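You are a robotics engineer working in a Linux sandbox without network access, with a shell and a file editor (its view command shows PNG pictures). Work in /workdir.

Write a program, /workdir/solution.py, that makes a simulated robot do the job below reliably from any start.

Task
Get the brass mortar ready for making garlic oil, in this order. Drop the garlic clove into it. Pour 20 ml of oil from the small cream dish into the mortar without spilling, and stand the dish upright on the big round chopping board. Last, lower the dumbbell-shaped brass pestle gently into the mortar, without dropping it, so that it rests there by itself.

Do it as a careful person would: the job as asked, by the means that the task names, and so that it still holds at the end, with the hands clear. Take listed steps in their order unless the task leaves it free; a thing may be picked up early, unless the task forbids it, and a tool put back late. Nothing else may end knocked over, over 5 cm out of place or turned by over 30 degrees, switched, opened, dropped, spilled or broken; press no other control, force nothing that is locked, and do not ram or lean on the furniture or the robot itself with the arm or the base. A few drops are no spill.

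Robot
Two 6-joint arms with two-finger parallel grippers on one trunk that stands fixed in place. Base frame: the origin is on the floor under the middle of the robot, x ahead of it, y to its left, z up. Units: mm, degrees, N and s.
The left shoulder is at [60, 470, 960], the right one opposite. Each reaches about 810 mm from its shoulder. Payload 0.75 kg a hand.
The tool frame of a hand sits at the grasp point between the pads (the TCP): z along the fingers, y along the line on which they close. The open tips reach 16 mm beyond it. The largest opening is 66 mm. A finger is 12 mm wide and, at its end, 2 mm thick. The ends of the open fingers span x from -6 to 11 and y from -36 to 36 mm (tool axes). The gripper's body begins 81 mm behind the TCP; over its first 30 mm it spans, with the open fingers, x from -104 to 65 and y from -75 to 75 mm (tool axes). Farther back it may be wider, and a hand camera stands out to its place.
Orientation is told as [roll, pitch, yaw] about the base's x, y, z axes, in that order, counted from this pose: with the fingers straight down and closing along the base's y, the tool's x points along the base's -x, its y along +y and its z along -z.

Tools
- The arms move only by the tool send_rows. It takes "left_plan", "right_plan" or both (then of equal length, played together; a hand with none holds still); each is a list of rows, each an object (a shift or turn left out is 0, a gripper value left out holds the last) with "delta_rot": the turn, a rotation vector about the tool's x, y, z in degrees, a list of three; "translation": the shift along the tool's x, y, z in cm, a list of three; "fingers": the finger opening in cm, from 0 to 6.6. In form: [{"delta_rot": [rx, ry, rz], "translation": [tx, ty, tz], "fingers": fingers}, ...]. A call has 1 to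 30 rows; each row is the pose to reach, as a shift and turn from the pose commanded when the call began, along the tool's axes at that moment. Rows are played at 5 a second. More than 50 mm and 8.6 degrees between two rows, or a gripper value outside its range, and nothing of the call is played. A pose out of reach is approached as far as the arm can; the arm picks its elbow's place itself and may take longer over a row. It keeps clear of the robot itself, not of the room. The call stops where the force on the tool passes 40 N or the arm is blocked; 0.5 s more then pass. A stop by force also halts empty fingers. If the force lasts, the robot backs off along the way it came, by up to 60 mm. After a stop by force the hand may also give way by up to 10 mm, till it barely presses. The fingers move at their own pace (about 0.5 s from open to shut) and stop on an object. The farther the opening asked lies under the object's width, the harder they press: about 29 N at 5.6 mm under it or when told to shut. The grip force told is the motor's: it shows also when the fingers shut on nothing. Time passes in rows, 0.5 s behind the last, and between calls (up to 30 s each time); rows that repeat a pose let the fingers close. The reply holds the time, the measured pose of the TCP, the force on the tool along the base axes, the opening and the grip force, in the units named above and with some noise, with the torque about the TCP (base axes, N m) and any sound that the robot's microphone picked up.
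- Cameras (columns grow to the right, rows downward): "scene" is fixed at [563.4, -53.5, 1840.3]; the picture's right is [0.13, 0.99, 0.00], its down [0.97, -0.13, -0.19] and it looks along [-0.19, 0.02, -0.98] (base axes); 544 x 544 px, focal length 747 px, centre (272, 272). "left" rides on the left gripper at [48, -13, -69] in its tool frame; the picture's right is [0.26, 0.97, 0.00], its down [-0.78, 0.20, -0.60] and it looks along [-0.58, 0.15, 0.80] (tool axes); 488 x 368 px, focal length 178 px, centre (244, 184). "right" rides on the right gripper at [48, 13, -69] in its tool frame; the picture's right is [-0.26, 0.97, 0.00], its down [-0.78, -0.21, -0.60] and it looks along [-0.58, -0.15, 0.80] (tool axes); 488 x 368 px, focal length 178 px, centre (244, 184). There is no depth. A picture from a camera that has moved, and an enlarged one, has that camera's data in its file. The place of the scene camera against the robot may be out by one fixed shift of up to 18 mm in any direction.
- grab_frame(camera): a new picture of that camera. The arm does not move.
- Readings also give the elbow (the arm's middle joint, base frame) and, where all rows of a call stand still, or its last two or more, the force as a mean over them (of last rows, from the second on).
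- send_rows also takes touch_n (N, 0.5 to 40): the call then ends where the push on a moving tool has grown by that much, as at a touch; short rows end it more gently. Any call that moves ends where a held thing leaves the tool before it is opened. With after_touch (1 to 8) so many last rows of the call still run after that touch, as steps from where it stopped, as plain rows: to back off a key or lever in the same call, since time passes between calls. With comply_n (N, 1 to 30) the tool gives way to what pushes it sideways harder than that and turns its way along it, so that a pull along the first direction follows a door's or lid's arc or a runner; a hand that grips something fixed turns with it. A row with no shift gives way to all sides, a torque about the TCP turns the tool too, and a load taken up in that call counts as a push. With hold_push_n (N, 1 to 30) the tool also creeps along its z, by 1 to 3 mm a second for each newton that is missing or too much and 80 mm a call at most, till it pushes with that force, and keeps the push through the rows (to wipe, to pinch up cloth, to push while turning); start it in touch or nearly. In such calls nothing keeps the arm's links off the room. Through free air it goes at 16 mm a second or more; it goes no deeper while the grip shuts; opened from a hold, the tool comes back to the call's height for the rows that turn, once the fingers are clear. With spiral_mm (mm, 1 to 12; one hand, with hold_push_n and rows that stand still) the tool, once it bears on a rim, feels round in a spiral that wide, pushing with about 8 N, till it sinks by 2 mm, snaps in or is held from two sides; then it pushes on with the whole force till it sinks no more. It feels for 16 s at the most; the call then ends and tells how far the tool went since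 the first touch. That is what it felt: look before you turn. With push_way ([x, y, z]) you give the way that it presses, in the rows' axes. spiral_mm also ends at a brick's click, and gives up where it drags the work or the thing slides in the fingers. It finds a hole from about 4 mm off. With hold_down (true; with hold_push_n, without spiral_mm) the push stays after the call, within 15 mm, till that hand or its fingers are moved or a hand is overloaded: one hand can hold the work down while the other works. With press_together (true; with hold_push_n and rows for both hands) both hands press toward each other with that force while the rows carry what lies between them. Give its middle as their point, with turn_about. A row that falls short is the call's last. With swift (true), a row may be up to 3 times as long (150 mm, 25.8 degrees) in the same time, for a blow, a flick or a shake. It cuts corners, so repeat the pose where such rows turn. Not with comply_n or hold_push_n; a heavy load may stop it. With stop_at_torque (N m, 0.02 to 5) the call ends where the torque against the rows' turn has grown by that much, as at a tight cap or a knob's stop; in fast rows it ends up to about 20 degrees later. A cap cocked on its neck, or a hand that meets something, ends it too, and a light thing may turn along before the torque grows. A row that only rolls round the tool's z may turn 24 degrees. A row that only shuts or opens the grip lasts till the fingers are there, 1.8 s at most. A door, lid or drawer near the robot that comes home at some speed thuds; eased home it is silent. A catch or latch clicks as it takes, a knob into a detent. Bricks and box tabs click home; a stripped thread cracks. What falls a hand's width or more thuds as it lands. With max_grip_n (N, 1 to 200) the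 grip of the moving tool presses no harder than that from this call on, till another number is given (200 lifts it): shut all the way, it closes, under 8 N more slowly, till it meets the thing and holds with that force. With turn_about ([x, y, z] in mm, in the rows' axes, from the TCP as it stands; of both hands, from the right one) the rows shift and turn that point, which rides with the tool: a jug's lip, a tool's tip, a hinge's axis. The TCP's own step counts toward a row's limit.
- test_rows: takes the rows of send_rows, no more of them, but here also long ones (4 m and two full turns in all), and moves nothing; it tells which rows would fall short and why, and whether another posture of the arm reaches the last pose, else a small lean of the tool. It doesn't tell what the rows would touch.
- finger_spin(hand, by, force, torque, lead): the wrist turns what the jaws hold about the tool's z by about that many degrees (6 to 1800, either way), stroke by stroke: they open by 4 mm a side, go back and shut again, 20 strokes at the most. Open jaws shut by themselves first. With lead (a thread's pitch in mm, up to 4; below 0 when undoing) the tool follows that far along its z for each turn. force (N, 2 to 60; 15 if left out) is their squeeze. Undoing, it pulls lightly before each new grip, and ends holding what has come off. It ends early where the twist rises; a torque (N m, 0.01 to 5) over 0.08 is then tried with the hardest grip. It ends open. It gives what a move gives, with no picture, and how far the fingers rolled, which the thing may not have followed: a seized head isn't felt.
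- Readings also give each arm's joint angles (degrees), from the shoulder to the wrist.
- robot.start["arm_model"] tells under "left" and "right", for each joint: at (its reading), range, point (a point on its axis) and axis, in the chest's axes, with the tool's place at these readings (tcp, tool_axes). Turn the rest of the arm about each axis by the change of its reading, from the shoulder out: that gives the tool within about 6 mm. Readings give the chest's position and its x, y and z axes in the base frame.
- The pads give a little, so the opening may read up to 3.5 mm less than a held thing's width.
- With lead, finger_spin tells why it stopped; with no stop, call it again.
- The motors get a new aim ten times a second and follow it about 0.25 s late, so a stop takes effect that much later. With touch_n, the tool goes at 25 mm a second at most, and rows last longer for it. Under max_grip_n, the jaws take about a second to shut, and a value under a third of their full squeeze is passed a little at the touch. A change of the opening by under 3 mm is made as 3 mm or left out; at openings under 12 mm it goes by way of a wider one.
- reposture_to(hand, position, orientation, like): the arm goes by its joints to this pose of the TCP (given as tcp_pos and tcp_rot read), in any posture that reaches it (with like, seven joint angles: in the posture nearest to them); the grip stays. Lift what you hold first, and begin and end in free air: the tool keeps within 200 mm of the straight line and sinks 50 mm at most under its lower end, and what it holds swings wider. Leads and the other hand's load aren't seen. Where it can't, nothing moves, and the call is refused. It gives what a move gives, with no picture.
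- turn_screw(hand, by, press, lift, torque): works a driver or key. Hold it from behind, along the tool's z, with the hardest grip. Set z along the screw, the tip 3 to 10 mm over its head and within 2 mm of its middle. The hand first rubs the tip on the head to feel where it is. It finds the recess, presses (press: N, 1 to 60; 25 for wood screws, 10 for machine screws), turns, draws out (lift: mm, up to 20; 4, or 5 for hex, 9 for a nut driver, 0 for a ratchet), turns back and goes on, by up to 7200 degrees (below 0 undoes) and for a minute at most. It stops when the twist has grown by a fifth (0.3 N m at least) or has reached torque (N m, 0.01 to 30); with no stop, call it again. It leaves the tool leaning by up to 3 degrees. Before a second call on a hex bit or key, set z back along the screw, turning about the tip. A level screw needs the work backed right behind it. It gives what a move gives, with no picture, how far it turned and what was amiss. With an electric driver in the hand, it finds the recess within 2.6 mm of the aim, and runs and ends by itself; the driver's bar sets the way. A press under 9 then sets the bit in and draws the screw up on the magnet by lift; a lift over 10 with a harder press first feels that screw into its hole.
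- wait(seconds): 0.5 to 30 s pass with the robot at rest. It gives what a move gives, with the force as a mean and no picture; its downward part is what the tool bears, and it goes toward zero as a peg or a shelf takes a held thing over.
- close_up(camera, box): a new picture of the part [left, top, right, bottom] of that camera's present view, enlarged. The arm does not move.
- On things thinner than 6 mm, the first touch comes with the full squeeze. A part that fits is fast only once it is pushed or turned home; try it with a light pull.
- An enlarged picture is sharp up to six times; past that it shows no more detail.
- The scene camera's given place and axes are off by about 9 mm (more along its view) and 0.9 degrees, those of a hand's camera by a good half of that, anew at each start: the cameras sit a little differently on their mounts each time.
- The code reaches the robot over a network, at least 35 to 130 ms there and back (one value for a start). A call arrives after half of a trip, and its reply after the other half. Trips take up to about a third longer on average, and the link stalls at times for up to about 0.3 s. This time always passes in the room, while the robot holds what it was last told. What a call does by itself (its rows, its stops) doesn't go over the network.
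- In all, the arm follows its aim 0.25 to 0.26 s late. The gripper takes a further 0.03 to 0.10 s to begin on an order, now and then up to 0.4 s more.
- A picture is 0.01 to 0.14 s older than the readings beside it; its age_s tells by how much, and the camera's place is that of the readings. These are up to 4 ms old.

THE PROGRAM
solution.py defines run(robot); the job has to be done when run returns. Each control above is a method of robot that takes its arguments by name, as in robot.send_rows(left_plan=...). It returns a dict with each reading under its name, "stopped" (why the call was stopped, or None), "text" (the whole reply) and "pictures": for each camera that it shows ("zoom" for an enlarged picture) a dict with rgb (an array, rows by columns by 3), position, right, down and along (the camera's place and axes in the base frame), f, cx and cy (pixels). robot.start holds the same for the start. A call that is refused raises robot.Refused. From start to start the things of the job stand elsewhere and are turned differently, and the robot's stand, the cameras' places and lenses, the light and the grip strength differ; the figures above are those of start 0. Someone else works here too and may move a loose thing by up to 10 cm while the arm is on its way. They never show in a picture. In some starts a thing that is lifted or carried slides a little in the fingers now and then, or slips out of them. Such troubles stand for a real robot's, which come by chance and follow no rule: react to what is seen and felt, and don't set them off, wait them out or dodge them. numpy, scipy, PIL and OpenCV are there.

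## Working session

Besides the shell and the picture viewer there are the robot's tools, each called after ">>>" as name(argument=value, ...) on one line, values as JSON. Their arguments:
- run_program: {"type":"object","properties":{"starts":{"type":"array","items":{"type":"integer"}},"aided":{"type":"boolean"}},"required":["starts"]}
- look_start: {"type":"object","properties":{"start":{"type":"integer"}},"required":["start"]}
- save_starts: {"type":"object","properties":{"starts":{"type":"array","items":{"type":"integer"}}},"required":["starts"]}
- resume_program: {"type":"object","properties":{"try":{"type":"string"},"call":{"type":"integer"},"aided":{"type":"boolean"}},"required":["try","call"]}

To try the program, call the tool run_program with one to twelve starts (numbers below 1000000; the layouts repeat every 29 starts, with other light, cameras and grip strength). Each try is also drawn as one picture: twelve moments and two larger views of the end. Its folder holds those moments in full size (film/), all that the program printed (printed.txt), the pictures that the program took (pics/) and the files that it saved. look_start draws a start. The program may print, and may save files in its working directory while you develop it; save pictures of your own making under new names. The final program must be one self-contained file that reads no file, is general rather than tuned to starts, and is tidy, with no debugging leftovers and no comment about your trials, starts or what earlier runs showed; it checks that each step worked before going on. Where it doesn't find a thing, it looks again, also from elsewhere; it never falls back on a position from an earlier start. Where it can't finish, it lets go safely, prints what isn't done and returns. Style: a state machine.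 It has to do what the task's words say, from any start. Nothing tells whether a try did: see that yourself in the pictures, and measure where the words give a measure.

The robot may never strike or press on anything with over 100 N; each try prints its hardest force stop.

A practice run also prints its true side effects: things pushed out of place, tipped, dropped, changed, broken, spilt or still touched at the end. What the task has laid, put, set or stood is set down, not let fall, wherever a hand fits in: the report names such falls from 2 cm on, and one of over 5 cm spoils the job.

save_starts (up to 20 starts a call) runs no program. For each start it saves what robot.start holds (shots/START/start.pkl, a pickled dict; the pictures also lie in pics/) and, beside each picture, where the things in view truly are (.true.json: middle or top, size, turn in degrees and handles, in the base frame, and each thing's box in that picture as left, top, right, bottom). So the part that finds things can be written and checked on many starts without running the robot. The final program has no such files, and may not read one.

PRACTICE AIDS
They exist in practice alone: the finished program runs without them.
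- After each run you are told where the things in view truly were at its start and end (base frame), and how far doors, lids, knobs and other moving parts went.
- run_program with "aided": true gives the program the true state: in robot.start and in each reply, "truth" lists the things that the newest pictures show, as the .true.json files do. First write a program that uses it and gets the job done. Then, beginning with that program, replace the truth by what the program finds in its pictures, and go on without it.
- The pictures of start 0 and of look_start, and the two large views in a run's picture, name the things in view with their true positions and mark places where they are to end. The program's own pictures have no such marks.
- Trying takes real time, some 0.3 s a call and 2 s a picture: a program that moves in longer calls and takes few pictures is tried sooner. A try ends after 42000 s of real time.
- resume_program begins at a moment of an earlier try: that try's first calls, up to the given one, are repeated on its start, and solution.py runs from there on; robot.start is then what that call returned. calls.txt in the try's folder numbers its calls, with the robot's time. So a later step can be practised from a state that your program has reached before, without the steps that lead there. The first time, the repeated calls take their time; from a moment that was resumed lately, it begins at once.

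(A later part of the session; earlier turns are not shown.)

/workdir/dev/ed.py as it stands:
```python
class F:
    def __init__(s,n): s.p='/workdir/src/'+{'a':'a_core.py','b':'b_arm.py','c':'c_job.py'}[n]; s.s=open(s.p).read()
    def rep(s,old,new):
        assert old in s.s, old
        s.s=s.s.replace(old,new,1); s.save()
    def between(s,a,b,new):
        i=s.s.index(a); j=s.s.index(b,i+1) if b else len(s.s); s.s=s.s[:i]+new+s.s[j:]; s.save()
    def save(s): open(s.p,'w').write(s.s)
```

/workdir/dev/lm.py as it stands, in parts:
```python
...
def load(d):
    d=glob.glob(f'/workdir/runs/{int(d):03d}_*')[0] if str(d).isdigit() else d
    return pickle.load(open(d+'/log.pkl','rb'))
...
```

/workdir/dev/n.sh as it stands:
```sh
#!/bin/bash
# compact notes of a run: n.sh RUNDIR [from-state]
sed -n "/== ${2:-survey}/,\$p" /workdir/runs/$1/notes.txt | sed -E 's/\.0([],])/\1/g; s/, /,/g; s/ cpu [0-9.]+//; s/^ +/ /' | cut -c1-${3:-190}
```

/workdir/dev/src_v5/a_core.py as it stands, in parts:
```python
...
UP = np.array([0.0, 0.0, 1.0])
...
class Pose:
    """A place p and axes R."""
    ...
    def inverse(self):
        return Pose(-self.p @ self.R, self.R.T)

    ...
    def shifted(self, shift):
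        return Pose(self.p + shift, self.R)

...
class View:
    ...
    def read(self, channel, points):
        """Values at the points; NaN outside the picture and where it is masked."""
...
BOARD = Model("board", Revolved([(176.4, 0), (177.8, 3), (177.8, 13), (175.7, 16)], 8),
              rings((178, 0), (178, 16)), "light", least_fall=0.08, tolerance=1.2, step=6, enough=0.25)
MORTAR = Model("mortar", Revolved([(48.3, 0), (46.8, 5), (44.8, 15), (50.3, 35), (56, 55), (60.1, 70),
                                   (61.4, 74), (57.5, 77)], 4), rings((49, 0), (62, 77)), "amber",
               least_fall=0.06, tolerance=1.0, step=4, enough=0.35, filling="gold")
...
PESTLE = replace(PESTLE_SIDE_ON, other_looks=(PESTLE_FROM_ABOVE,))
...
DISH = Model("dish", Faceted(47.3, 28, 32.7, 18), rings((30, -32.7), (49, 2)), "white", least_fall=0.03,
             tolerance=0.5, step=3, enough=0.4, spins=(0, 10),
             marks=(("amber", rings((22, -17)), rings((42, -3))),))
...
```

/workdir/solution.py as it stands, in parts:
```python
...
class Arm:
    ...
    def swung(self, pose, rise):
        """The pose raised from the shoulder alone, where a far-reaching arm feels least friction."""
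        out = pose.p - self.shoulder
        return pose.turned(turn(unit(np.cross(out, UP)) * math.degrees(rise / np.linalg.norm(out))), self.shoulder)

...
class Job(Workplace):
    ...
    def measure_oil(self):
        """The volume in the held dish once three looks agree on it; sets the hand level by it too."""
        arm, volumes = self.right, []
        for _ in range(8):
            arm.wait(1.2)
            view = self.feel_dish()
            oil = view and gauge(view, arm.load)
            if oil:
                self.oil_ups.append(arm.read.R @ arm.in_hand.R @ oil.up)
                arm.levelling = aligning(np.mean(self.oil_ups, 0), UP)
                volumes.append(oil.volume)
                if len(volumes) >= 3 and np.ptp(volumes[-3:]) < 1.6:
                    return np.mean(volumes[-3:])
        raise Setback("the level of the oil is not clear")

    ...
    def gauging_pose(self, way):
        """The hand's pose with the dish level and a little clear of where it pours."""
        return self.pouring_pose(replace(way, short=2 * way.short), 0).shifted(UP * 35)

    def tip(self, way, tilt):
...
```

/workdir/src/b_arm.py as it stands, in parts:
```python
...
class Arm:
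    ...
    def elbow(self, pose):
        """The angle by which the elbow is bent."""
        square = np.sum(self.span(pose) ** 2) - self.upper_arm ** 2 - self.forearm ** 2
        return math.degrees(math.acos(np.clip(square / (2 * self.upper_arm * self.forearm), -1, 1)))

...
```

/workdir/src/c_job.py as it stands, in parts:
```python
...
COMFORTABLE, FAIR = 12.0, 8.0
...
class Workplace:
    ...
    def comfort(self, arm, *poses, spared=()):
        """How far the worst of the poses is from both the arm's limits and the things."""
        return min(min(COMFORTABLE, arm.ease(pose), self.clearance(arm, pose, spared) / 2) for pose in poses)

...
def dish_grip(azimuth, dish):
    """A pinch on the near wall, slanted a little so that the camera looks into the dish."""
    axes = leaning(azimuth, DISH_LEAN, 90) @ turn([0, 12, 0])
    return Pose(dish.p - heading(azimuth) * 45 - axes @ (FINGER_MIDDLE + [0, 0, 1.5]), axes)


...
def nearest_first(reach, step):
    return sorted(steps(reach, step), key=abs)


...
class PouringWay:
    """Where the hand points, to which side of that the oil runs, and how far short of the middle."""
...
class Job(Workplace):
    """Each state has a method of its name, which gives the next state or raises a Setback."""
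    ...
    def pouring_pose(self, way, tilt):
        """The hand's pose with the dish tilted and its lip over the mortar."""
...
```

```bash
cd /workdir; ./dev/n.sh 024_start1 pour 150 | sed -n '1,/== set_dish/p' | grep -E 'oil|OIL|!!|=='; cat dev/ov.py
```

```text
== pour
 ~ #78 oil 54.09 dish tilt 0.9 oil tilt 0.5 off 0.47
 ~ #80 oil 54.74 dish tilt 0.41 oil tilt 0.53 off 0.2
 ~ #82 oil 54.64 dish tilt 0.32 oil tilt 0.36 off 0.03
OIL 54.49 poured before 0.0 bias 0.0
 ~ #93 oil 47.71 dish tilt 1.43 oil tilt 1.41 off 0.21
 ~ #95 oil 48.25 dish tilt 1.67 oil tilt 1.79 off 0.48
 ~ #97 oil 52.34 dish tilt 3.11 oil tilt 2.97 off 0.82
 ~ #99 oil 47.95 dish tilt 1.54 oil tilt 1.76 off 0.58
 ~ #101 oil 47.67 dish tilt 1.47 oil tilt 1.54 off 0.29
 ~ #103 oil 50.44 dish tilt 3.05 oil tilt 3.13 off 0.42
 ~ #105 oil 48.19 dish tilt 2.55 oil tilt 2.75 off 1.52
 ~ #107 oil 48.24 dish tilt 2.43 oil tilt 2.61 off 0.72
!! the level of the oil is not clear
== pour
 ~ #115 oil 47.18 dish tilt 0.1 oil tilt 2.01 off 2.05
 ~ #117 oil 47.03 dish tilt 1.64 oil tilt 1.98 off 0.35
 ~ #119 oil 49.32 dish tilt 2.37 oil tilt 1.9 off 0.62
 ~ #121 oil 47.07 dish tilt 1.63 oil tilt 1.95 off 0.32
 ~ #123 oil 47.28 dish tilt 1.43 oil tilt 1.96 off 0.52
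 ~ #125 oil 47.48 dish tilt 2.19 oil tilt 2.19 off 0.07
OIL 47.28 poured before 0.0 bias 0.0
 ~ #136 oil 40.62 dish tilt 0.71 oil tilt 1.3 off 1.13
 ~ #138 oil 40.9 dish tilt 0.51 oil tilt 1.38 off 1.13
 ~ #140 oil 41.09 dish tilt 0.67 oil tilt 1.4 off 1.11
OIL 40.87 poured before 6.85 bias 0.0
 ~ #151 oil 37.42 dish tilt 0.4 oil tilt 0.72 off 0.31
 ~ #153 oil 37.38 dish tilt 0.85 oil tilt 1.1 off 0.41
 ~ #155 oil 37.55 dish tilt 1.04 oil tilt 1.0 off 0.89
OIL 37.45 poured before 12.94 bias 1.2
 ~ #166 oil 35.26 dish tilt 1.59 oil tilt 1.22 off 0.39
 ~ #168 oil 35.39 dish tilt 1.62 oil tilt 1.4 off 0.24
 ~ #170 oil 35.26 dish tilt 1.6 oil tilt 1.63 off 0.28
OIL 35.3 poured before 16.19 bias 1.48
 ~ #181 oil 34.03 dish tilt 1.8 oil tilt 1.71 off 0.7
 ~ #183 oil 33.63 dish tilt 1.7 oil tilt 1.67 off 0.72
 ~ #185 oil 33.67 dish tilt 1.17 oil tilt 1.19 off 0.2
OIL 33.77 poured before 18.23 bias 1.6
== set_dish
# usage: ov.py RUN cols scale idx...   pictures of a run with the fitted outlines
import sys,pickle,glob,cv2,numpy as np
from lm import load,pic,sheet
def rundir(d): return glob.glob(f'/workdir/runs/{d}')[0] if '_' in d else glob.glob(f'/workdir/runs/{int(d):03d}_*')[0]
def drawn(L,M,i):
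    im=np.array(pic(L,i)['rgb'] if i else L[0][2]['pictures']['scene']['rgb'])
    for m in M:
        if m['i']==i and m['pts'] is not None:
            for u,w in m['pts']:
                if abs(u)<9999 and abs(w)<9999: cv2.circle(im,(int(u),int(w)),1,(255,0,0),-1)
    return im
if __name__=='__main__':
    d=rundir(sys.argv[1]); L=load(d); M=pickle.load(open(d+'/matches.pkl','rb'))
    idx=[int(a) for a in sys.argv[4:]] or [i for i,l in enumerate(L) if l[2].get('pictures')]
    sheet([drawn(L,M,i) for i in idx],idx,int(sys.argv[2]),float(sys.argv[3]))
```

```bash
cd /workdir/dev; python3 ov.py 024_start35 3 0.9 74 88 102 103 109 128; grep -n "def matches" -A48 ../src/a_core.py; grep -n "^def find" -A22 ../src/a_core.py; grep -n "^MORTAR" -A4 ../src/a_core.py
```

```text
444:def matches(view, model, guess, reach, ground=None):
445-    """The fits of all the model's looks, the best first and one to a place."""
446-    found = [fit for look in (model, *model.other_looks) for fit in fits(view, look, guess, reach, ground)]
447-    distinct = []
448-    for merit, pose in sorted(found, key=lambda entry: -entry[0]):
449-        if all(flat_distance(pose.p, other.p) > 8 * model.step for _, other in distinct):
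450-            distinct.append((merit, pose))
451-    return distinct
452-
453-
454-def find(view, model, guesses, reach):
455-    """The model's best pose near any of the guesses, or None where the picture does not show it."""
456-    found = [match for guess in guesses for match in matches(view, model, guess, reach)]
457-    merit, pose = max(found, key=lambda entry: entry[0], default=(0, None))
458-    return pose if merit >= 1 else None
459-
460-
461-# ------------------------------------------------------------------------------------ things
462-
463-MORTAR_FLOOR = 16.0
464-CLOVE_SIZE = (16.0, 9.5, 8.5)
465-
466-BOARD = Model("board", Revolved([(176.4, 0), (177.8, 3), (177.8, 13), (175.7, 16)], 8),
467-              rings((178, 0), (178, 16)), "light", least_fall=0.08, tolerance=1.2, step=6, enough=0.25)
468-
469-MORTAR = Model("mortar", Revolved([(48.3, 0), (46.8, 5), (44.8, 15), (50.3, 35), (56, 55), (60.1, 70),
470-                                   (61.4, 74), (57.5, 77)], 4), rings((49, 0), (62, 77)), "amber",
471-               least_fall=0.06, tolerance=1.0, step=4, enough=0.35, filling="gold")
472-
473-PESTLE_SIDE_ON = Model("pestle", Revolved([(14, 0), (19.6, 4), (19.2, 12), (18.1, 25), (15.9, 40), (11.8, 58),
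474-                                           (10.3, 80), (10.3, 135), (12.4, 147), (15.1, 157), (11.9, 164),
475-                                           (5.8, 168)], 3), rings((21, 0), (17, 84), (16, 168)), "yellow",
476-                       least_fall=0.05, tolerance=1.0, step=3, enough=0.5, filling="gold")
477-
478-PESTLE_FROM_ABOVE = replace(PESTLE_SIDE_ON, enough=0.48, filling="",
479-                            marks=(("gold", rings((10, 160)), rings((22, 160))),))
480-
481-PESTLE = replace(PESTLE_SIDE_ON, other_looks=(PESTLE_FROM_ABOVE,))
482-
483-HELD_PESTLE = replace(PESTLE_SIDE_ON, enough=0.2, shift_sd=(15, 15, 15))
484-
485-HANDLE_START = 95.0
486-HANDLE = replace(PESTLE_SIDE_ON, enough=0.4, turn_sd=(7, 7, 90),
487-                 shape=Revolved([(10.3, 0), (10.3, 40), (12.4, 52), (15.1, 62), (11.9, 69), (5.8, 73)], 3))
488-
489-CLOVE_ON_BRASS = Model("clove", Ellipsoid(CLOVE_SIZE), rings((18, -8.5), (18, 8.5)), "white", least_fall=0.06,
490-                       tolerance=1.2, step=2, enough=0.35, spins=tuple(range(0, 180, 30)),
491-                       shift_sd=(40, 40, 4), turn_sd=(3, 3, 90))
492-
454:def find(view, model, guesses, reach):
455-    """The model's best pose near any of the guesses, or None where the picture does not show it."""
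456-    found = [match for guess in guesses for match in matches(view, model, guess, reach)]
457-    merit, pose = max(found, key=lambda entry: entry[0], default=(0, None))
458-    return pose if merit >= 1 else None
459-
460-
461-# ------------------------------------------------------------------------------------ things
462-
463-MORTAR_FLOOR = 16.0
464-CLOVE_SIZE = (16.0, 9.5, 8.5)
465-
466-BOARD = Model("board", Revolved([(176.4, 0), (177.8, 3), (177.8, 13), (175.7, 16)], 8),
467-              rings((178, 0), (178, 16)), "light", least_fall=0.08, tolerance=1.2, step=6, enough=0.25)
468-
469-MORTAR = Model("mortar", Revolved([(48.3, 0), (46.8, 5), (44.8, 15), (50.3, 35), (56, 55), (60.1, 70),
470-                                   (61.4, 74), (57.5, 77)], 4), rings((49, 0), (62, 77)), "amber",
471-               least_fall=0.06, tolerance=1.0, step=4, enough=0.35, filling="gold")
472-
473-PESTLE_SIDE_ON = Model("pestle", Revolved([(14, 0), (19.6, 4), (19.2, 12), (18.1, 25), (15.9, 40), (11.8, 58),
474-                                           (10.3, 80), (10.3, 135), (12.4, 147), (15.1, 157), (11.9, 164),
475-                                           (5.8, 168)], 3), rings((21, 0), (17, 84), (16, 168)), "yellow",
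476-                       least_fall=0.05, tolerance=1.0, step=3, enough=0.5, filling="gold")
463:MORTAR_FLOOR = 16.0
464-CLOVE_SIZE = (16.0, 9.5, 8.5)
465-
466-BOARD = Model("board", Revolved([(176.4, 0), (177.8, 3), (177.8, 13), (175.7, 16)], 8),
467-              rings((178, 0), (178, 16)), "light", least_fall=0.08, tolerance=1.2, step=6, enough=0.25)
--
469:MORTAR = Model("mortar", Revolved([(48.3, 0), (46.8, 5), (44.8, 15), (50.3, 35), (56, 55), (60.1, 70),
470-                                   (61.4, 74), (57.5, 77)], 4), rings((49, 0), (62, 77)), "amber",
471-               least_fall=0.06, tolerance=1.0, step=4, enough=0.35, filling="gold")
472-
473-PESTLE_SIDE_ON = Model("pestle", Revolved([(14, 0), (19.6, 4), (19.2, 12), (18.1, 25), (15.9, 40), (11.8, 58),
```

View /workdir/dev/m.png

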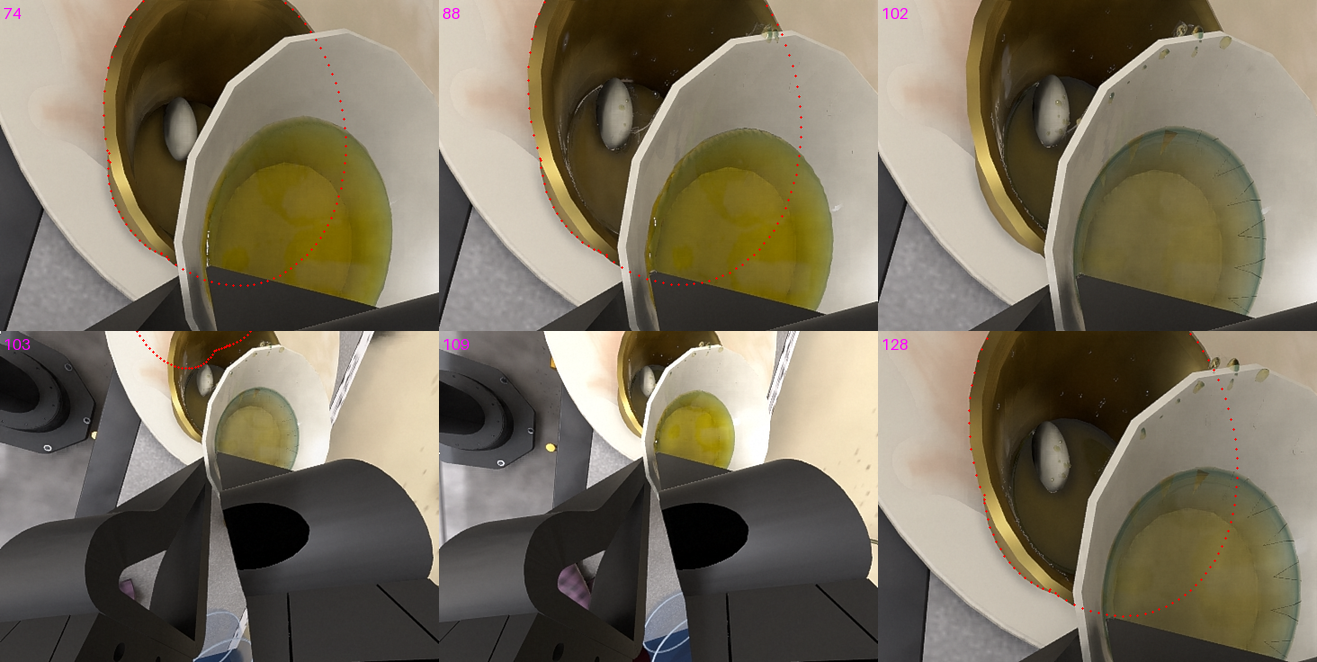

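```bash
cd /workdir; sed -n 330,443p src/a_core.py; for d in runs/021_* runs/022_* runs/023_* runs/024_*; do echo $(basename $d) $(sed -n '/== pour/I,/== set_dish/Ip' $d/notes.txt | grep 'mortar reach 12' | sed -E 's/.*merit \[([0-9.]*).*/\1/' | tr '\n' ' '); done
```

```text
    """How a thing shows: its shape, the channel that falls at its outline, and how clearly."""
    name: str
    shape: object
    hull: np.ndarray
    channel: str
    least_fall: float
    tolerance: float
    step: float
    enough: float
    either_way: bool = False
    spins: tuple = (0,)
    marks: tuple = ()
    filling: str = ""
    other_looks: tuple = ()
    shift_sd: tuple = (40, 40, 15)
    turn_sd: tuple = (4, 4, 90)

    @property
    def radius(self):
        return self.hull[:, 0].max()

    @property
    def foot(self):
        return self.hull[:, 2].min()

    @property
    def top(self):
        return self.hull[:, 2].max()


@dataclass
class Fit:
    pose: Pose
    agreement: float
    seen: float


def refine(view, model, pose, widths, prior):
    """Pulls a model onto the picture's edges; its sds tell how firmly the prior pose holds it."""
    stiffness = np.diag(3 / np.concatenate([model.shift_sd, np.radians(model.turn_sd)]))
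    for width in widths:
        points, normals = view.outline(model.shape, pose)
        if len(points) < 8:
            return Fit(pose, 0.0, 0.0)
        offsets, falls = view.edges(model.channel, points, normals, width, model.either_way)
        found = falls > model.least_fall
        rows = np.hstack([normals, np.cross(points - pose.p, normals)])
        back = np.concatenate([prior.p - pose.p, np.radians(turn_vector(prior.R @ pose.R.T))])
        change = robust_solve(rows[found], offsets[found], max(width / 5, model.tolerance / 2),
                              stiffness, stiffness @ back)
        pose = Pose(pose.p + change[:3], turn(np.degrees(change[3:])) @ pose.R)
    close = max(model.tolerance, 0.7 * np.linalg.norm(pose.p - view.eye) / view.focal)
    agreeing = found & (np.abs(offsets - rows @ change) < close)
    seen = ~np.isnan(falls)
    return Fit(pose, agreeing.sum() / max(seen.sum(), 1), seen.mean())


def seen_mean(values):
    """The mean of each row without its NaNs, marked down where few values are left."""
    return np.nansum(values, 1) / np.maximum(np.sum(~np.isnan(values), 1), 0.45 * values.shape[1])


def likeness(view, model, pose, shifts):
    """For each shift of the pose, how well the picture's contrasts match the model, up to 1."""
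    points, normals = view.outline(model.shape, pose)
    if len(points) < 8:
        return np.zeros(len(shifts))
    thinned = slice(None, None, len(points) // 48 + 1)
    points, margin = points[thinned], normals[thinned] * model.step
    pairs = [(model.channel, points - margin, points + margin, 3 * model.least_fall, model.either_way)]
    pairs += [(channel, pose.outer(inside), pose.outer(outside), 0.15, False)
              for channel, inside, outside in model.marks]
    scores = []
    for channel, inside, outside, softness, either_way in pairs:
        gain = view.read(channel, inside + shifts[:, None]) - view.read(channel, outside + shifts[:, None])
        gain[np.abs(gain) < FLAT] = math.nan
        scores.append(seen_mean(np.tanh((np.abs(gain) if either_way else gain) / softness)))
    if not model.filling:
        return np.mean(scores, 0)
    return np.mean(scores, 0) * seen_mean(view.read(model.filling, points - 2 * margin + shifts[:, None])) ** 2


def candidates(view, model, guess, reach, ground):
    """The likeliest poses within reach of the guess: on its own level, or else on the ground."""
    half = min(reach, 20 * model.step)
    tile = grid(steps(half, model.step), steps(half, model.step), [0])
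    centres = steps(reach + half - 1, 2 * half)
    found = []
    for centre in grid(centres, centres, [0]):
        shifts = tile[np.linalg.norm(tile + centre, axis=1) <= reach]
        if ground:
            shifts[:, 2] = ground(guess.p + centre + shifts) - guess.p[2]
            shifts = shifts[~np.isnan(shifts[:, 2])]
        for spin in model.spins if len(shifts) else ():
            pose = guess.shifted(centre) @ Pose(R=turn(UP * spin))
            scores = likeness(view, model, pose, shifts)
            found.append((scores.max(), pose.shifted(shifts[np.argmax(scores)])))
    return [pose for _, pose in sorted(found, key=lambda entry: -entry[0])[:6]]


def fits(view, model, guess, reach, ground):
    """Poses near the guess that the picture bears out, each after its merit; 1 is enough."""
    for pose in candidates(view, model, guess, reach, ground):
        sight = unit(pose.p - view.eye)
        near = grid(*[steps(2 * model.step, model.step / 2)] * 2, [0])
        shifts = np.vstack([near + sight * depth for depth in steps(1.5 * model.shift_sd[2], model.step)])
        start = pose.shifted(shifts[np.argmax(likeness(view, model, pose, shifts))])
        for widths in ((2, 1.5, 1, 0.7, 0.5, 0.5, 0.5), (1, 0.7, 0.5, 0.5, 0.5)):
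            fit = refine(view, model, start, np.array(widths) * model.step, pose)
            if fit.seen > 0.3 and angle_between(fit.pose.axis, guess.axis) < 3 * model.turn_sd[0]:
                merit = fit.agreement * likeness(view, model, fit.pose, np.zeros((1, 3)))[0]
                yield merit / model.enough, fit.pose


021_start11615 2.73 2.82 2.81 2.81 2.82
021_start14516 2.74 2.84 2.84 2.84 2.84 2.84
021_start17417 2.59 2.14 2.1 1.42 2.14
021_start20318 2.75 2.71 2.67 2.77
021_start23220 2.83 2.82 2.82 2.82 2.79
021_start26121 2.83 2.56 2.52 2.16 2.56
021_start29026 2.83 2.73 2.77 2.71 2.76
021_start2911 2.83 2.75 2.55 2.35 2.55
021_start31927 2.62 2.67 2.64 2.29 2.11
021_start34828 2.83 2.83 2.83 2.84 2.84
021_start5812 2.76 2.76 2.82 2.81 2.68
021_start8714 2.84 2.84 2.84 2.84 2.84
022_start1 2.02 2.77 2.83 2.83 2.55 2.45 2.55
022_start2 2.16 2.83 2.82 2.82 2.83
022_start3 2.83 2.83 2.83 2.84 2.84
022_start5 2.27 2.55 2.74 2.35 2.69
022_start6
023_start17417 2.73 2.28 2.14 2.15 2.14
023_start3 2.84 2.84 2.84 2.84 2.84
023_start35 2.77 2.01 1.08 1.05 1.18 1.11
023_start6 2.77 2.62 2.45 2.44 2.63
024_start1 2.82 2.15 2.74 2.78 2.82 2.54 2.82 2.82 2.82
024_start35 2.7 2.05 1.03 1.17 1.25 0.96 1.26 2.17 1.54 1.13
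024_start64 2.44 2.15 1.89 1.83 2.35
024_start93 2.78 2.74 2.78 2.78 1.2
```

```bash
cd /workdir/dev; head -20 stress.py; cat > gw.py <<'E'
from stress import *
from lm import load
L=load('/workdir/runs/024_start35')
class R: start=L[0][2]; Refused=Exception
job=Job(R); arm=job.right
for mx,my in ((445,-105),(495,-55),(545,-55),(545,-5),(555,0),(545,45),(555,40)):
  for up in (35,48):
    job.places={MORTAR:Pose([mx,my,862]),BOARD:Pose([mx+40,my+90,846]),PESTLE:Pose([mx+110,my-145,846])}
    d=Pose([500,-200,850]); arm.held=DISH; arm.in_hand=dish_grip(20,d).inverse()@d
    g=lambda way: job.pouring_pose(replace(way, short=2*way.short),0).shifted(UP*up)
    bearing=arm.bearing(job.places[MORTAR].p)
    ways = [PouringWay(bearing + turned, side, short) for short in (0, 7, 14, 21) for side in (90, 75, 105) for turned in nearest_first(40, 5)]
    f=lambda way: min(FAIR, job.comfort(arm, g(way), job.pouring_pose(way, 10), job.pouring_pose(way, 33), spared=(MORTAR,)))
    way=max(ways,key=f)
    print(mx,my,up,round(way.azimuth-bearing),way.side,way.short,round(f(way),1),'elbow',round(arm.elbow(g(way))),round(arm.elbow(job.pouring_pose(way,10))), g(way).p.round())
E
python3 gw.py
```

```text
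# usage: stress.py MODELREGEX gain [camera]   re-runs stored fits with the current code at another exposure (gain relative to the typical one)
import sys,glob,pickle,re,numpy as np,types,cv2
sys.path.insert(0,'/workdir/dev')
from lm import sheet
mod=types.ModuleType('cur'); sys.modules['cur']=mod; G=mod.__dict__; G['say']=lambda *a:None
exec(compile(''.join(open(f).read() for f in sorted(glob.glob('/workdir/src/*.py'))),'s','exec'),G)
globals().update({k:v for k,v in G.items() if not k.startswith('__')})
TYP={'left':72,'right':91,'scene':106}
def runs(pat='*'): return sorted(d[:-10] for d in glob.glob(f'/workdir/runs/{pat}/cases.pkl'))
def own_gain(d):
    try: return pickle.load(open(d+'/gain.pkl','rb'))
    except FileNotFoundError: pass
    S=pickle.load(open(d+'/log.pkl','rb'))[0][2]
    ref={'left':(45,62,95,147),'right':None,'scene':None}
    g={c:float(np.mean(np.percentile(S['pictures'][c]['rgb'],np.arange(30,76,5)))/t) for c,t in (('left',90),('right',104),('scene',118))}
    pickle.dump(g,open(d+'/gain.pkl','wb')); return g
def view_of(c,gain=1.0):
    v=c['view']; rgb=np.clip(v['rgb'].astype(np.float32)*gain,0,255).astype(np.uint8)
    view=View(dict(position=v['eye'],right=v['axes'][0],down=v['axes'][1],along=v['axes'][2],f=v['focal'],cx=v['centre'][0],cy=v['centre'][1],rgb=rgb))
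    m=np.unpackbits(v['mask'])[:rgb.shape[0]*rgb.shape[1]].reshape(rgb.shape[:2])>0
445 -105 35 0 90 0 8.0 elbow 82 87 [ 440. -166. 1021.]
445 -105 48 0 90 0 8.0 elbow 80 87 [ 440. -166. 1034.]
495 -55 35 0 90 0 8.0 elbow 63 68 [ 490. -116. 1021.]
495 -55 48 0 90 0 8.0 elbow 60 68 [ 490. -116. 1034.]
545 -55 35 0 90 0 8.0 elbow 49 55 [ 537. -115. 1021.]
545 -55 48 0 90 0 8.0 elbow 47 55 [ 537. -115. 1034.]
545 -5 35 0 90 7 8.0 elbow 40 44 [ 530.  -75. 1021.]
545 -5 48 -5 90 7 8.0 elbow 41 46 [ 525.  -75. 1034.]
555 0 35 -20 105 7 8.0 elbow 41 43 [ 528.  -59. 1021.]
555 0 48 -5 90 14 8.0 elbow 43 45 [ 524.  -79. 1034.]
545 45 35 -15 105 21 6.8 elbow 41 38 [ 507.  -37. 1021.]
545 45 48 -15 105 21 6.8 elbow 38 38 [ 507.  -37. 1034.]
555 40 35 -15 105 21 5.8 elbow 39 36 [ 516.  -42. 1021.]
555 40 48 -15 105 21 5.8 elbow 36 36 [ 516.  -42. 1034.]
```

```bash
cd /workdir/dev; python3 - <<'E'
from ed import F
c=F('c')
c.rep('''        return self.pouring_pose(replace(way, short=2 * way.short), 0).shifted(UP * 35)
''','''        return self.right.swung(self.pouring_pose(replace(way, short=2 * way.short), 0).shifted(UP * 35), 15)
''')
c.rep('''                if len(volumes) >= 3 and np.ptp(volumes[-3:]) < 1.6:
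                    return np.mean(volumes[-3:])
''','''                agreeing = [volume for volume in volumes if abs(volume - np.median(volumes)) < 0.8]
                if len(agreeing) >= 3:
                    return np.mean(agreeing)
''')
E
cd ..; ./build.sh; awk 'length>120' solution.py; python3 -m pyflakes solution.py 2>&1 | head; python3 - <<'E'
import ast,re
s=open('/workdir/solution.py').read(); t=ast.parse(s)
names=set()
for n in ast.walk(t):
    if isinstance(n,(ast.FunctionDef,ast.ClassDef)): names.add(n.name)
    if isinstance(n,ast.Name) and isinstance(n.ctx,ast.Store): names.add(n.id)
    if isinstance(n,ast.Attribute) and isinstance(n.ctx,ast.Store): names.add(n.attr)
    if isinstance(n,ast.alias): names.add((n.asname or n.name).split('.')[0])
print([n for n in names if len(re.findall(r'\b'+n+r'\b',s))<2])
E
sed -n 110,330p src/a_core.py; sed -n 493,581p src/a_core.py
```

```text
python3.13: No module named pyflakes
['__matmul__', 'check_dish', 'drop_clove', 'set_pestle', 'survey', 'set_dish', 'check_clove', 'pick_pestle', 'pick_dish', 'check_pestle', 'pick_clove']
        return np.linalg.norm(turn_vector(other.R @ self.R.T))

    def upright(self):
        return Pose(self.p, aligning(self.axis, UP) @ self.R)

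    @property
    def axis(self):
        return self.R[:, 2]


# ------------------------------------------------------------------------------------ shapes
# outline(eye) gives points of the outline seen from eye, and their outward normals square to
# the line of sight, all in the shape's own frame.

def square_to_sight(points, tangents, outward, eye):
    normals = unit(np.cross(points - eye, tangents))
    return normals * np.sign(np.sum(normals * outward, -1))[:, None]


def ring(radius, height, count):
    out = heading(np.arange(count) * 360.0 / count)
    return out * radius + UP * height, np.cross(UP, out), out


def rings(*sections):
    """Points on level rings, each ring given as radius and height."""
    return np.vstack([ring(radius, height, 18)[0] for radius, height in sections])


class Revolved:
    """A turned solid, from (radius, height) pairs, bottom to top."""

    def __init__(self, profile, spacing):
        self.profile = np.array(profile, float)
        self.spacing = spacing
        self.radius, self.height = self.profile.max(0)
        self.levels = np.linspace(0, self.height, 60)
        self.radii = np.interp(self.levels, self.profile[:, 1], self.profile[:, 0])

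    def hides(self, eye, points):
        """Whether the lines of sight through the points meet the solid."""
        sight = points - eye
        rise = np.where(np.abs(sight[:, 2:]) < 1e-6, 1e-6, sight[:, 2:])
        share = (self.levels - eye[2]) / rise
        spread = np.hypot(eye[0] + share * sight[:, :1], eye[1] + share * sight[:, 1:2])
        return np.any((spread < self.radii) & (share > 0), 1)

    def outline(self, eye):
        corners = np.vstack([[0, 0], self.profile, [0, self.height]])
        runs = np.diff(corners, axis=0)
        faces = unit(runs[:, ::-1] * [1, -1])
        away, bearing = math.hypot(eye[0], eye[1]), azimuth_of(eye)
        parts = []
        for k in range(1, len(corners) - 1):
            radius, height = corners[k]
            points, tangents, out = ring(radius, height, max(12, int(6.3 * radius / self.spacing)))
            sides = [out * face[0] + UP * face[1] for face in faces[k - 1:k + 1]]
            facing = [np.sum(side * (eye - points), 1) for side in sides]
            keep = facing[0] * facing[1] < 0
            parts.append((points[keep], tangents[keep], (sides[0] + sides[1])[keep]))
            if faces[k][0] < 0.05:
                continue
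            cosine = (radius - faces[k][1] * (eye[2] - height) / faces[k][0]) / max(away, 1e-6)
            if abs(cosine) < 1:
                count = max(1, round(np.linalg.norm(runs[k]) / self.spacing))
                along = corners[k] + np.outer((np.arange(count) + 0.5) / count, runs[k])
                for side in (-1, 1):
                    out = heading(bearing + side * math.degrees(math.acos(cosine)))
                    parts.append((along[:, :1] * out + along[:, 1:] * UP,
                                  np.tile(runs[k][0] * out + runs[k][1] * UP, (count, 1)),
                                  np.tile(faces[k][0] * out + faces[k][1] * UP, (count, 1))))
        points, tangents, outward = (np.vstack(column) for column in zip(*parts))
        normals = square_to_sight(points, tangents, outward, eye)
        free = ~self.hides(eye, points + normals)
        return points[free], normals[free]


class Ellipsoid:
    def __init__(self, half_axes):
        self.half_axes = np.array(half_axes, float)

    def outline(self, eye):
        eye = eye / self.half_axes
        distance = np.linalg.norm(eye)
        points = ring(math.sqrt(1 - distance ** -2), 1 / distance, 48)[0] @ aligning(UP, eye).T
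        return points * self.half_axes, unit(points / self.half_axes)


class Edges:
    """Straight edges, each given as start, end and outward direction."""

    def __init__(self, edges, count):
        start, end, outward = (np.repeat(np.array(column, float), count, 0) for column in zip(*edges))
        share = np.tile((np.arange(count) + 0.5) / count, len(edges))[:, None]
        self.points, self.tangents, self.outward = start + (end - start) * share, end - start, outward

    def outline(self, eye):
        return self.points, square_to_sight(self.points, self.tangents, self.outward, eye)


class Faceted:
    """A cone of flat facets, from its rim at height zero down to its foot."""

    def __init__(self, rim_radius, foot_radius, depth, sides):
        rim, foot = ring(rim_radius, 0, sides)[0], ring(foot_radius, -depth, sides)[0]
        next_rim, next_foot = np.roll(rim, -1, 0), np.roll(foot, -1, 0)
        self.rim, self.faces = rim, np.cross(next_rim - rim, rim - foot)
        self.edges = Edges(list(zip(rim, next_rim, unit(self.faces) + UP))
                           + list(zip(foot, next_foot, unit(self.faces) - UP))
                           + list(zip(rim, foot, self.faces + np.roll(self.faces, 1, 0))), 8)

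    def outline(self, eye):
        facing = np.sum(self.faces * (eye - self.rim), 1) > 0
        keep = np.repeat(np.concatenate([~facing, facing, facing != np.roll(facing, 1)]), 8)
        points, normals = self.edges.outline(eye)
        return points[keep], normals[keep]


def fingertips(opening):
    """The edges of both open fingers that a hand's camera sees, in the tool frame."""
    edges = []
    for side in (-1, 1):
        far, near, top, far_root, near_root = (
            (x, side * (opening / 2 + y), z) for x, y, z in
            ((-1.9, 0.1, 15), (8.3, 0.6, 16), (8.3, -0.8, 16), (-9.7, 2, -10), (13.7, 10, -10)))
        edges += [(far, near, (0, -side, 1)), (far, far_root, (-1, -side, 0)),
                  (top, near_root, (1, side, 0))]
    return Edges(edges, 12)


def finger_hulls(opening):
    """For each finger, points that enclose it, in the tool frame."""
    corners = np.array([(-3, -1, 17), (9.5, -1, 17), (9.5, 3, 17), (-3, 3, 17),
                        (-27, 2, -64), (23, 2, -55), (23, 31, -50), (-27, 90, -64)])
    return [(corners + [0, opening / 2, 0]) * [1, side, 1] for side in (-1, 1)]


# ------------------------------------------------------------------------------------ vision

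BLOWN_OUT, FLAT = 248, 1e-5


def colour_channels(rgb, grain):
    """Measures of brightness and colour, all flat where the picture is blown out."""
    smooth = np.minimum(cv2.GaussianBlur(rgb.astype(np.float32), (0, 0), 0.7), BLOWN_OUT)
    red, green, blue = cv2.split(smooth)
    light, white = np.log(smooth.mean(2) + 40), np.log(blue + 40)
    ivory = np.log(green + 10) - 0.6 * np.log(red + 10) - 0.4 * np.log(blue + 10)
    hue = green / (red + 1)
    gold = np.clip(np.log((red + green + 20) / (2 * blue + 20)) * 3.5 - 0.5, 0, 1)
    plain = np.clip(2.5 - 20 * np.abs(ivory), 0, 1) * np.clip(smooth.mean(2) / 20 - 1.5, 0, 1)
    return {"light": light, "dark": -light, "white": white, "yellow": -white,
            "ivory": cv2.GaussianBlur(ivory, (0, 0), grain), "amber": np.tanh((ivory - 0.02) * 8) / 2,
            "gold": gold * np.clip((hue - 0.5) * 10, 0, 1) * np.clip((1.15 - hue) * 10, 0, 1),
            "plain": plain, "pale": plain * np.clip(smooth.mean(2) / 40 - 2, 0, 1)}


class View:
    """A picture with its camera, and channels that can be read at points in space."""

    def __init__(self, picture, correction=Pose()):
        self.eye = correction.outer(picture["position"])
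        self.axes = np.array([picture[k] for k in ("right", "down", "along")]) @ correction.R.T
        self.focal = float(picture["f"])
        self.centre = np.array([picture["cx"], picture["cy"]], float)
        self.rgb = np.asarray(picture["rgb"])
        self.size = np.array(self.rgb.shape[1::-1])
        self.channels = colour_channels(self.rgb, grain=max(0.3, self.focal / 700))

    def pixels(self, points):
        local = (np.asarray(points, float) - self.eye) @ self.axes.T
        return self.centre + self.focal * local[..., :2] / np.maximum(local[..., 2:], 1.0)

    def read(self, channel, points):
        """Values at the points; NaN outside the picture and where it is masked."""
        uv = np.clip(self.pixels(points) - 0.5, -9, 9999).astype(np.float32).reshape(-1, 2)
        count = len(uv)
        uv = np.resize(uv, (count // 1024 + 1, 1024, 2))
        values = cv2.remap(self.channels[channel], uv, None, cv2.INTER_LINEAR,
                           borderMode=cv2.BORDER_CONSTANT, borderValue=math.nan)
        return values.ravel()[:count].reshape(np.shape(points)[:-1])

    def mask(self, points):
        """Blanks out the convex hull of the points."""
        hull = cv2.convexHull(np.clip(self.pixels(points), -20000, 20000).astype(np.int32))
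        covered = cv2.fillConvexPoly(np.zeros(self.rgb.shape[:2], np.uint8), hull, 1) > 0
        for values in self.channels.values():
            values[covered] = math.nan

    def outline(self, shape, pose):
        points, normals = shape.outline(pose.inner(self.eye))
        return pose.outer(points), normals @ pose.R.T

    def edges(self, channel, points, normals, width, either_way=False):
        """Offsets along the normals at which the channel falls most steeply, and the falls."""
        pixel = np.median(np.linalg.norm(points - self.eye, axis=1)) / self.focal
        step = max(width / 12, pixel / 2)
        offsets = steps(width + 4 * step, step)
        values = self.read(channel, points[:, None] + normals[:, None] * offsets[:, None])
        fall = -gaussian_filter1d(values, 1.3, axis=1, order=1, mode="nearest", truncate=2.5) * 4
        seen = np.abs(fall[:, len(offsets) // 2]) > FLAT
        fall = np.nan_to_num(np.abs(fall) if either_way else fall)
        best = np.argmax((fall * np.exp(-0.5 * (offsets / width) ** 2))[:, 3:-3], 1) + 3
        before, peak, after = (fall[np.arange(len(best)), best + k] for k in (-1, 0, 1))
        between = np.clip(0.5 * (before - after) / np.minimum(before - 2 * peak + after, -1e-9), -1, 1)
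        return offsets[best] + between * step, np.where(seen, peak, math.nan)


def robust_solve(rows, targets, scale, prior_rows, prior_targets):
    """Least squares in which targets far beyond scale count little."""
    solution = np.zeros(rows.shape[1])
    for loosening in (4, 2, 1, 1, 1):
        weights = 1 / (1 + ((targets - rows @ solution) / (scale * loosening)) ** 2) / scale
        solution = np.linalg.lstsq(np.vstack([rows * weights[:, None], prior_rows]),
                                   np.concatenate([targets * weights, prior_targets]), rcond=None)[0]
    return solution


@dataclass(frozen=True, eq=False)
class Model:
    """How a thing shows: its shape, the channel that falls at its outline, and how clearly."""
CLOVE_IN_GLARE = replace(CLOVE_ON_BRASS, least_fall=0.035, enough=0.33, either_way=True, filling="pale",
                         marks=(("light", rings((28, -8)), rings((1.2, 0)) * CLOVE_SIZE),))

CLOVE = replace(CLOVE_ON_BRASS, channel="ivory", least_fall=0.004, enough=0.55, filling="plain",
                other_looks=(CLOVE_IN_GLARE,))

DISH = Model("dish", Faceted(47.3, 28, 32.7, 18), rings((30, -32.7), (49, 2)), "white", least_fall=0.03,
             tolerance=0.5, step=3, enough=0.4, spins=(0, 10),
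             marks=(("amber", rings((22, -17)), rings((42, -3))),))

DISH_ON_PALE = replace(DISH, enough=0.3, either_way=True)

HELD_DISH = replace(DISH_ON_PALE, enough=0.55, shift_sd=(5, 5, 5), turn_sd=(5, 5, 20))


# --------------------------------------------------------------------------------------- oil
# The inside of the dish is a cone with a flat floor; heights count from its rim.

WALL_RADIUS, WALL_SLOPE, FLOOR_HEIGHT, LIP_HEIGHT = 43.45, 0.595, -29.5, 1.3
LIP_RADIUS = WALL_RADIUS + WALL_SLOPE * LIP_HEIGHT


@dataclass
class Oil:
    """The oil's surface in the dish's frame: the points whose part along up equals level."""
    up: np.ndarray
    level: float

    @classmethod
    def holding(cls, volume, up):
        levels = np.linspace(-45, 5, 101)
        return cls(up, np.interp(volume, [cls(up, level).volume for level in levels], levels))

    @classmethod
    def brimming(cls, up):
        return cls(up, LIP_HEIGHT * up[2] - LIP_RADIUS * math.hypot(up[0], up[1]))

    @property
    def volume(self):
        heights, thickness = np.linspace(FLOOR_HEIGHT, LIP_HEIGHT, 300, retstep=True)
        radii = WALL_RADIUS + WALL_SLOPE * heights
        slant = max(math.hypot(self.up[0], self.up[1]), 1e-4)
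        angles = np.arccos(np.clip((heights * self.up[2] - self.level) / (slant * radii), -1, 1))
        areas = radii ** 2 * (angles - np.sin(2 * angles) / 2)
        return np.sum(areas[1:] + areas[:-1]) / 2 * thickness / 1000

    def shore(self, eye):
        """Visible points of the oil's edge, their normals, and how far a rise of 1 mm moves them."""
        out = heading(np.arange(0, 360, 2.0))
        foot = out * (WALL_RADIUS + WALL_SLOPE * FLOOR_HEIGHT) + UP * FLOOR_HEIGHT
        climb = out * WALL_SLOPE + UP
        rise = (self.level - foot @ self.up) / (climb @ self.up)
        points = foot + climb * rise[:, None]
        faces = unit(UP * WALL_SLOPE - out)
        dry, uphill = rise < 0, unit(self.up * [1, 1, 0])
        overshoot = (foot[dry] @ self.up - self.level) / (uphill @ self.up)
        points[dry], faces[dry], climb[dry] = foot[dry] - uphill * overshoot[:, None], UP, uphill
        normals = square_to_sight(points, np.cross(self.up, faces), climb, eye)
        gain = np.sum(climb * normals, 1) / (climb @ self.up)
        crossing = points + (eye - points) * (LIP_HEIGHT - points[:, 2:]) / (eye[2] - points[:, 2:])
        free = np.hypot(crossing[:, 0], crossing[:, 1]) < LIP_RADIUS - 2.5
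        return points[free], normals[free], gain[free]


def gauge(view, dish):
    """The oil that a nearly upright dish is seen to hold; None if that is unclear."""
    eye, up = dish.inner(view.eye), dish.R.T @ UP

    def contrast(oil):
        points, normals, _ = oil.shore(eye)
        inside, outside = (view.read("yellow", dish.outer(points + normals * k)) for k in (-1, 1))
        return np.nansum(np.tanh((inside - outside) / 0.4))

    levels = np.arange(*(Oil.holding(volume, up).level for volume in (5, 85)), 0.5)
    oil = max((Oil(up, level) for level in levels), key=contrast)
    across = aligning(UP, up)[:, :2]
    stiffness = np.diag([0.01, 60, 60])
    for width in (3, 2, 1.5, 1, 1, 0.7):
        points, normals, gain = oil.shore(eye)
        if len(points) < 30:
            return None
        offsets, falls = view.edges("yellow", dish.outer(points), normals @ dish.R.T, width)
        found = falls > 0.06
        rows = gain[:, None] * np.column_stack([np.ones(len(points)), -points @ across])
        change = robust_solve(rows[found], offsets[found], max(width / 5, 0.25),
                              stiffness, stiffness @ np.append(0, -oil.up @ across))
        oil = Oil(unit(oil.up + across @ change[1:]), oil.level + change[0])
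    agreeing = found & (np.abs(offsets - rows @ change) < 0.6)
    return oil if agreeing.sum() > max(35, 0.65 * np.sum(~np.isnan(falls))) else None
```

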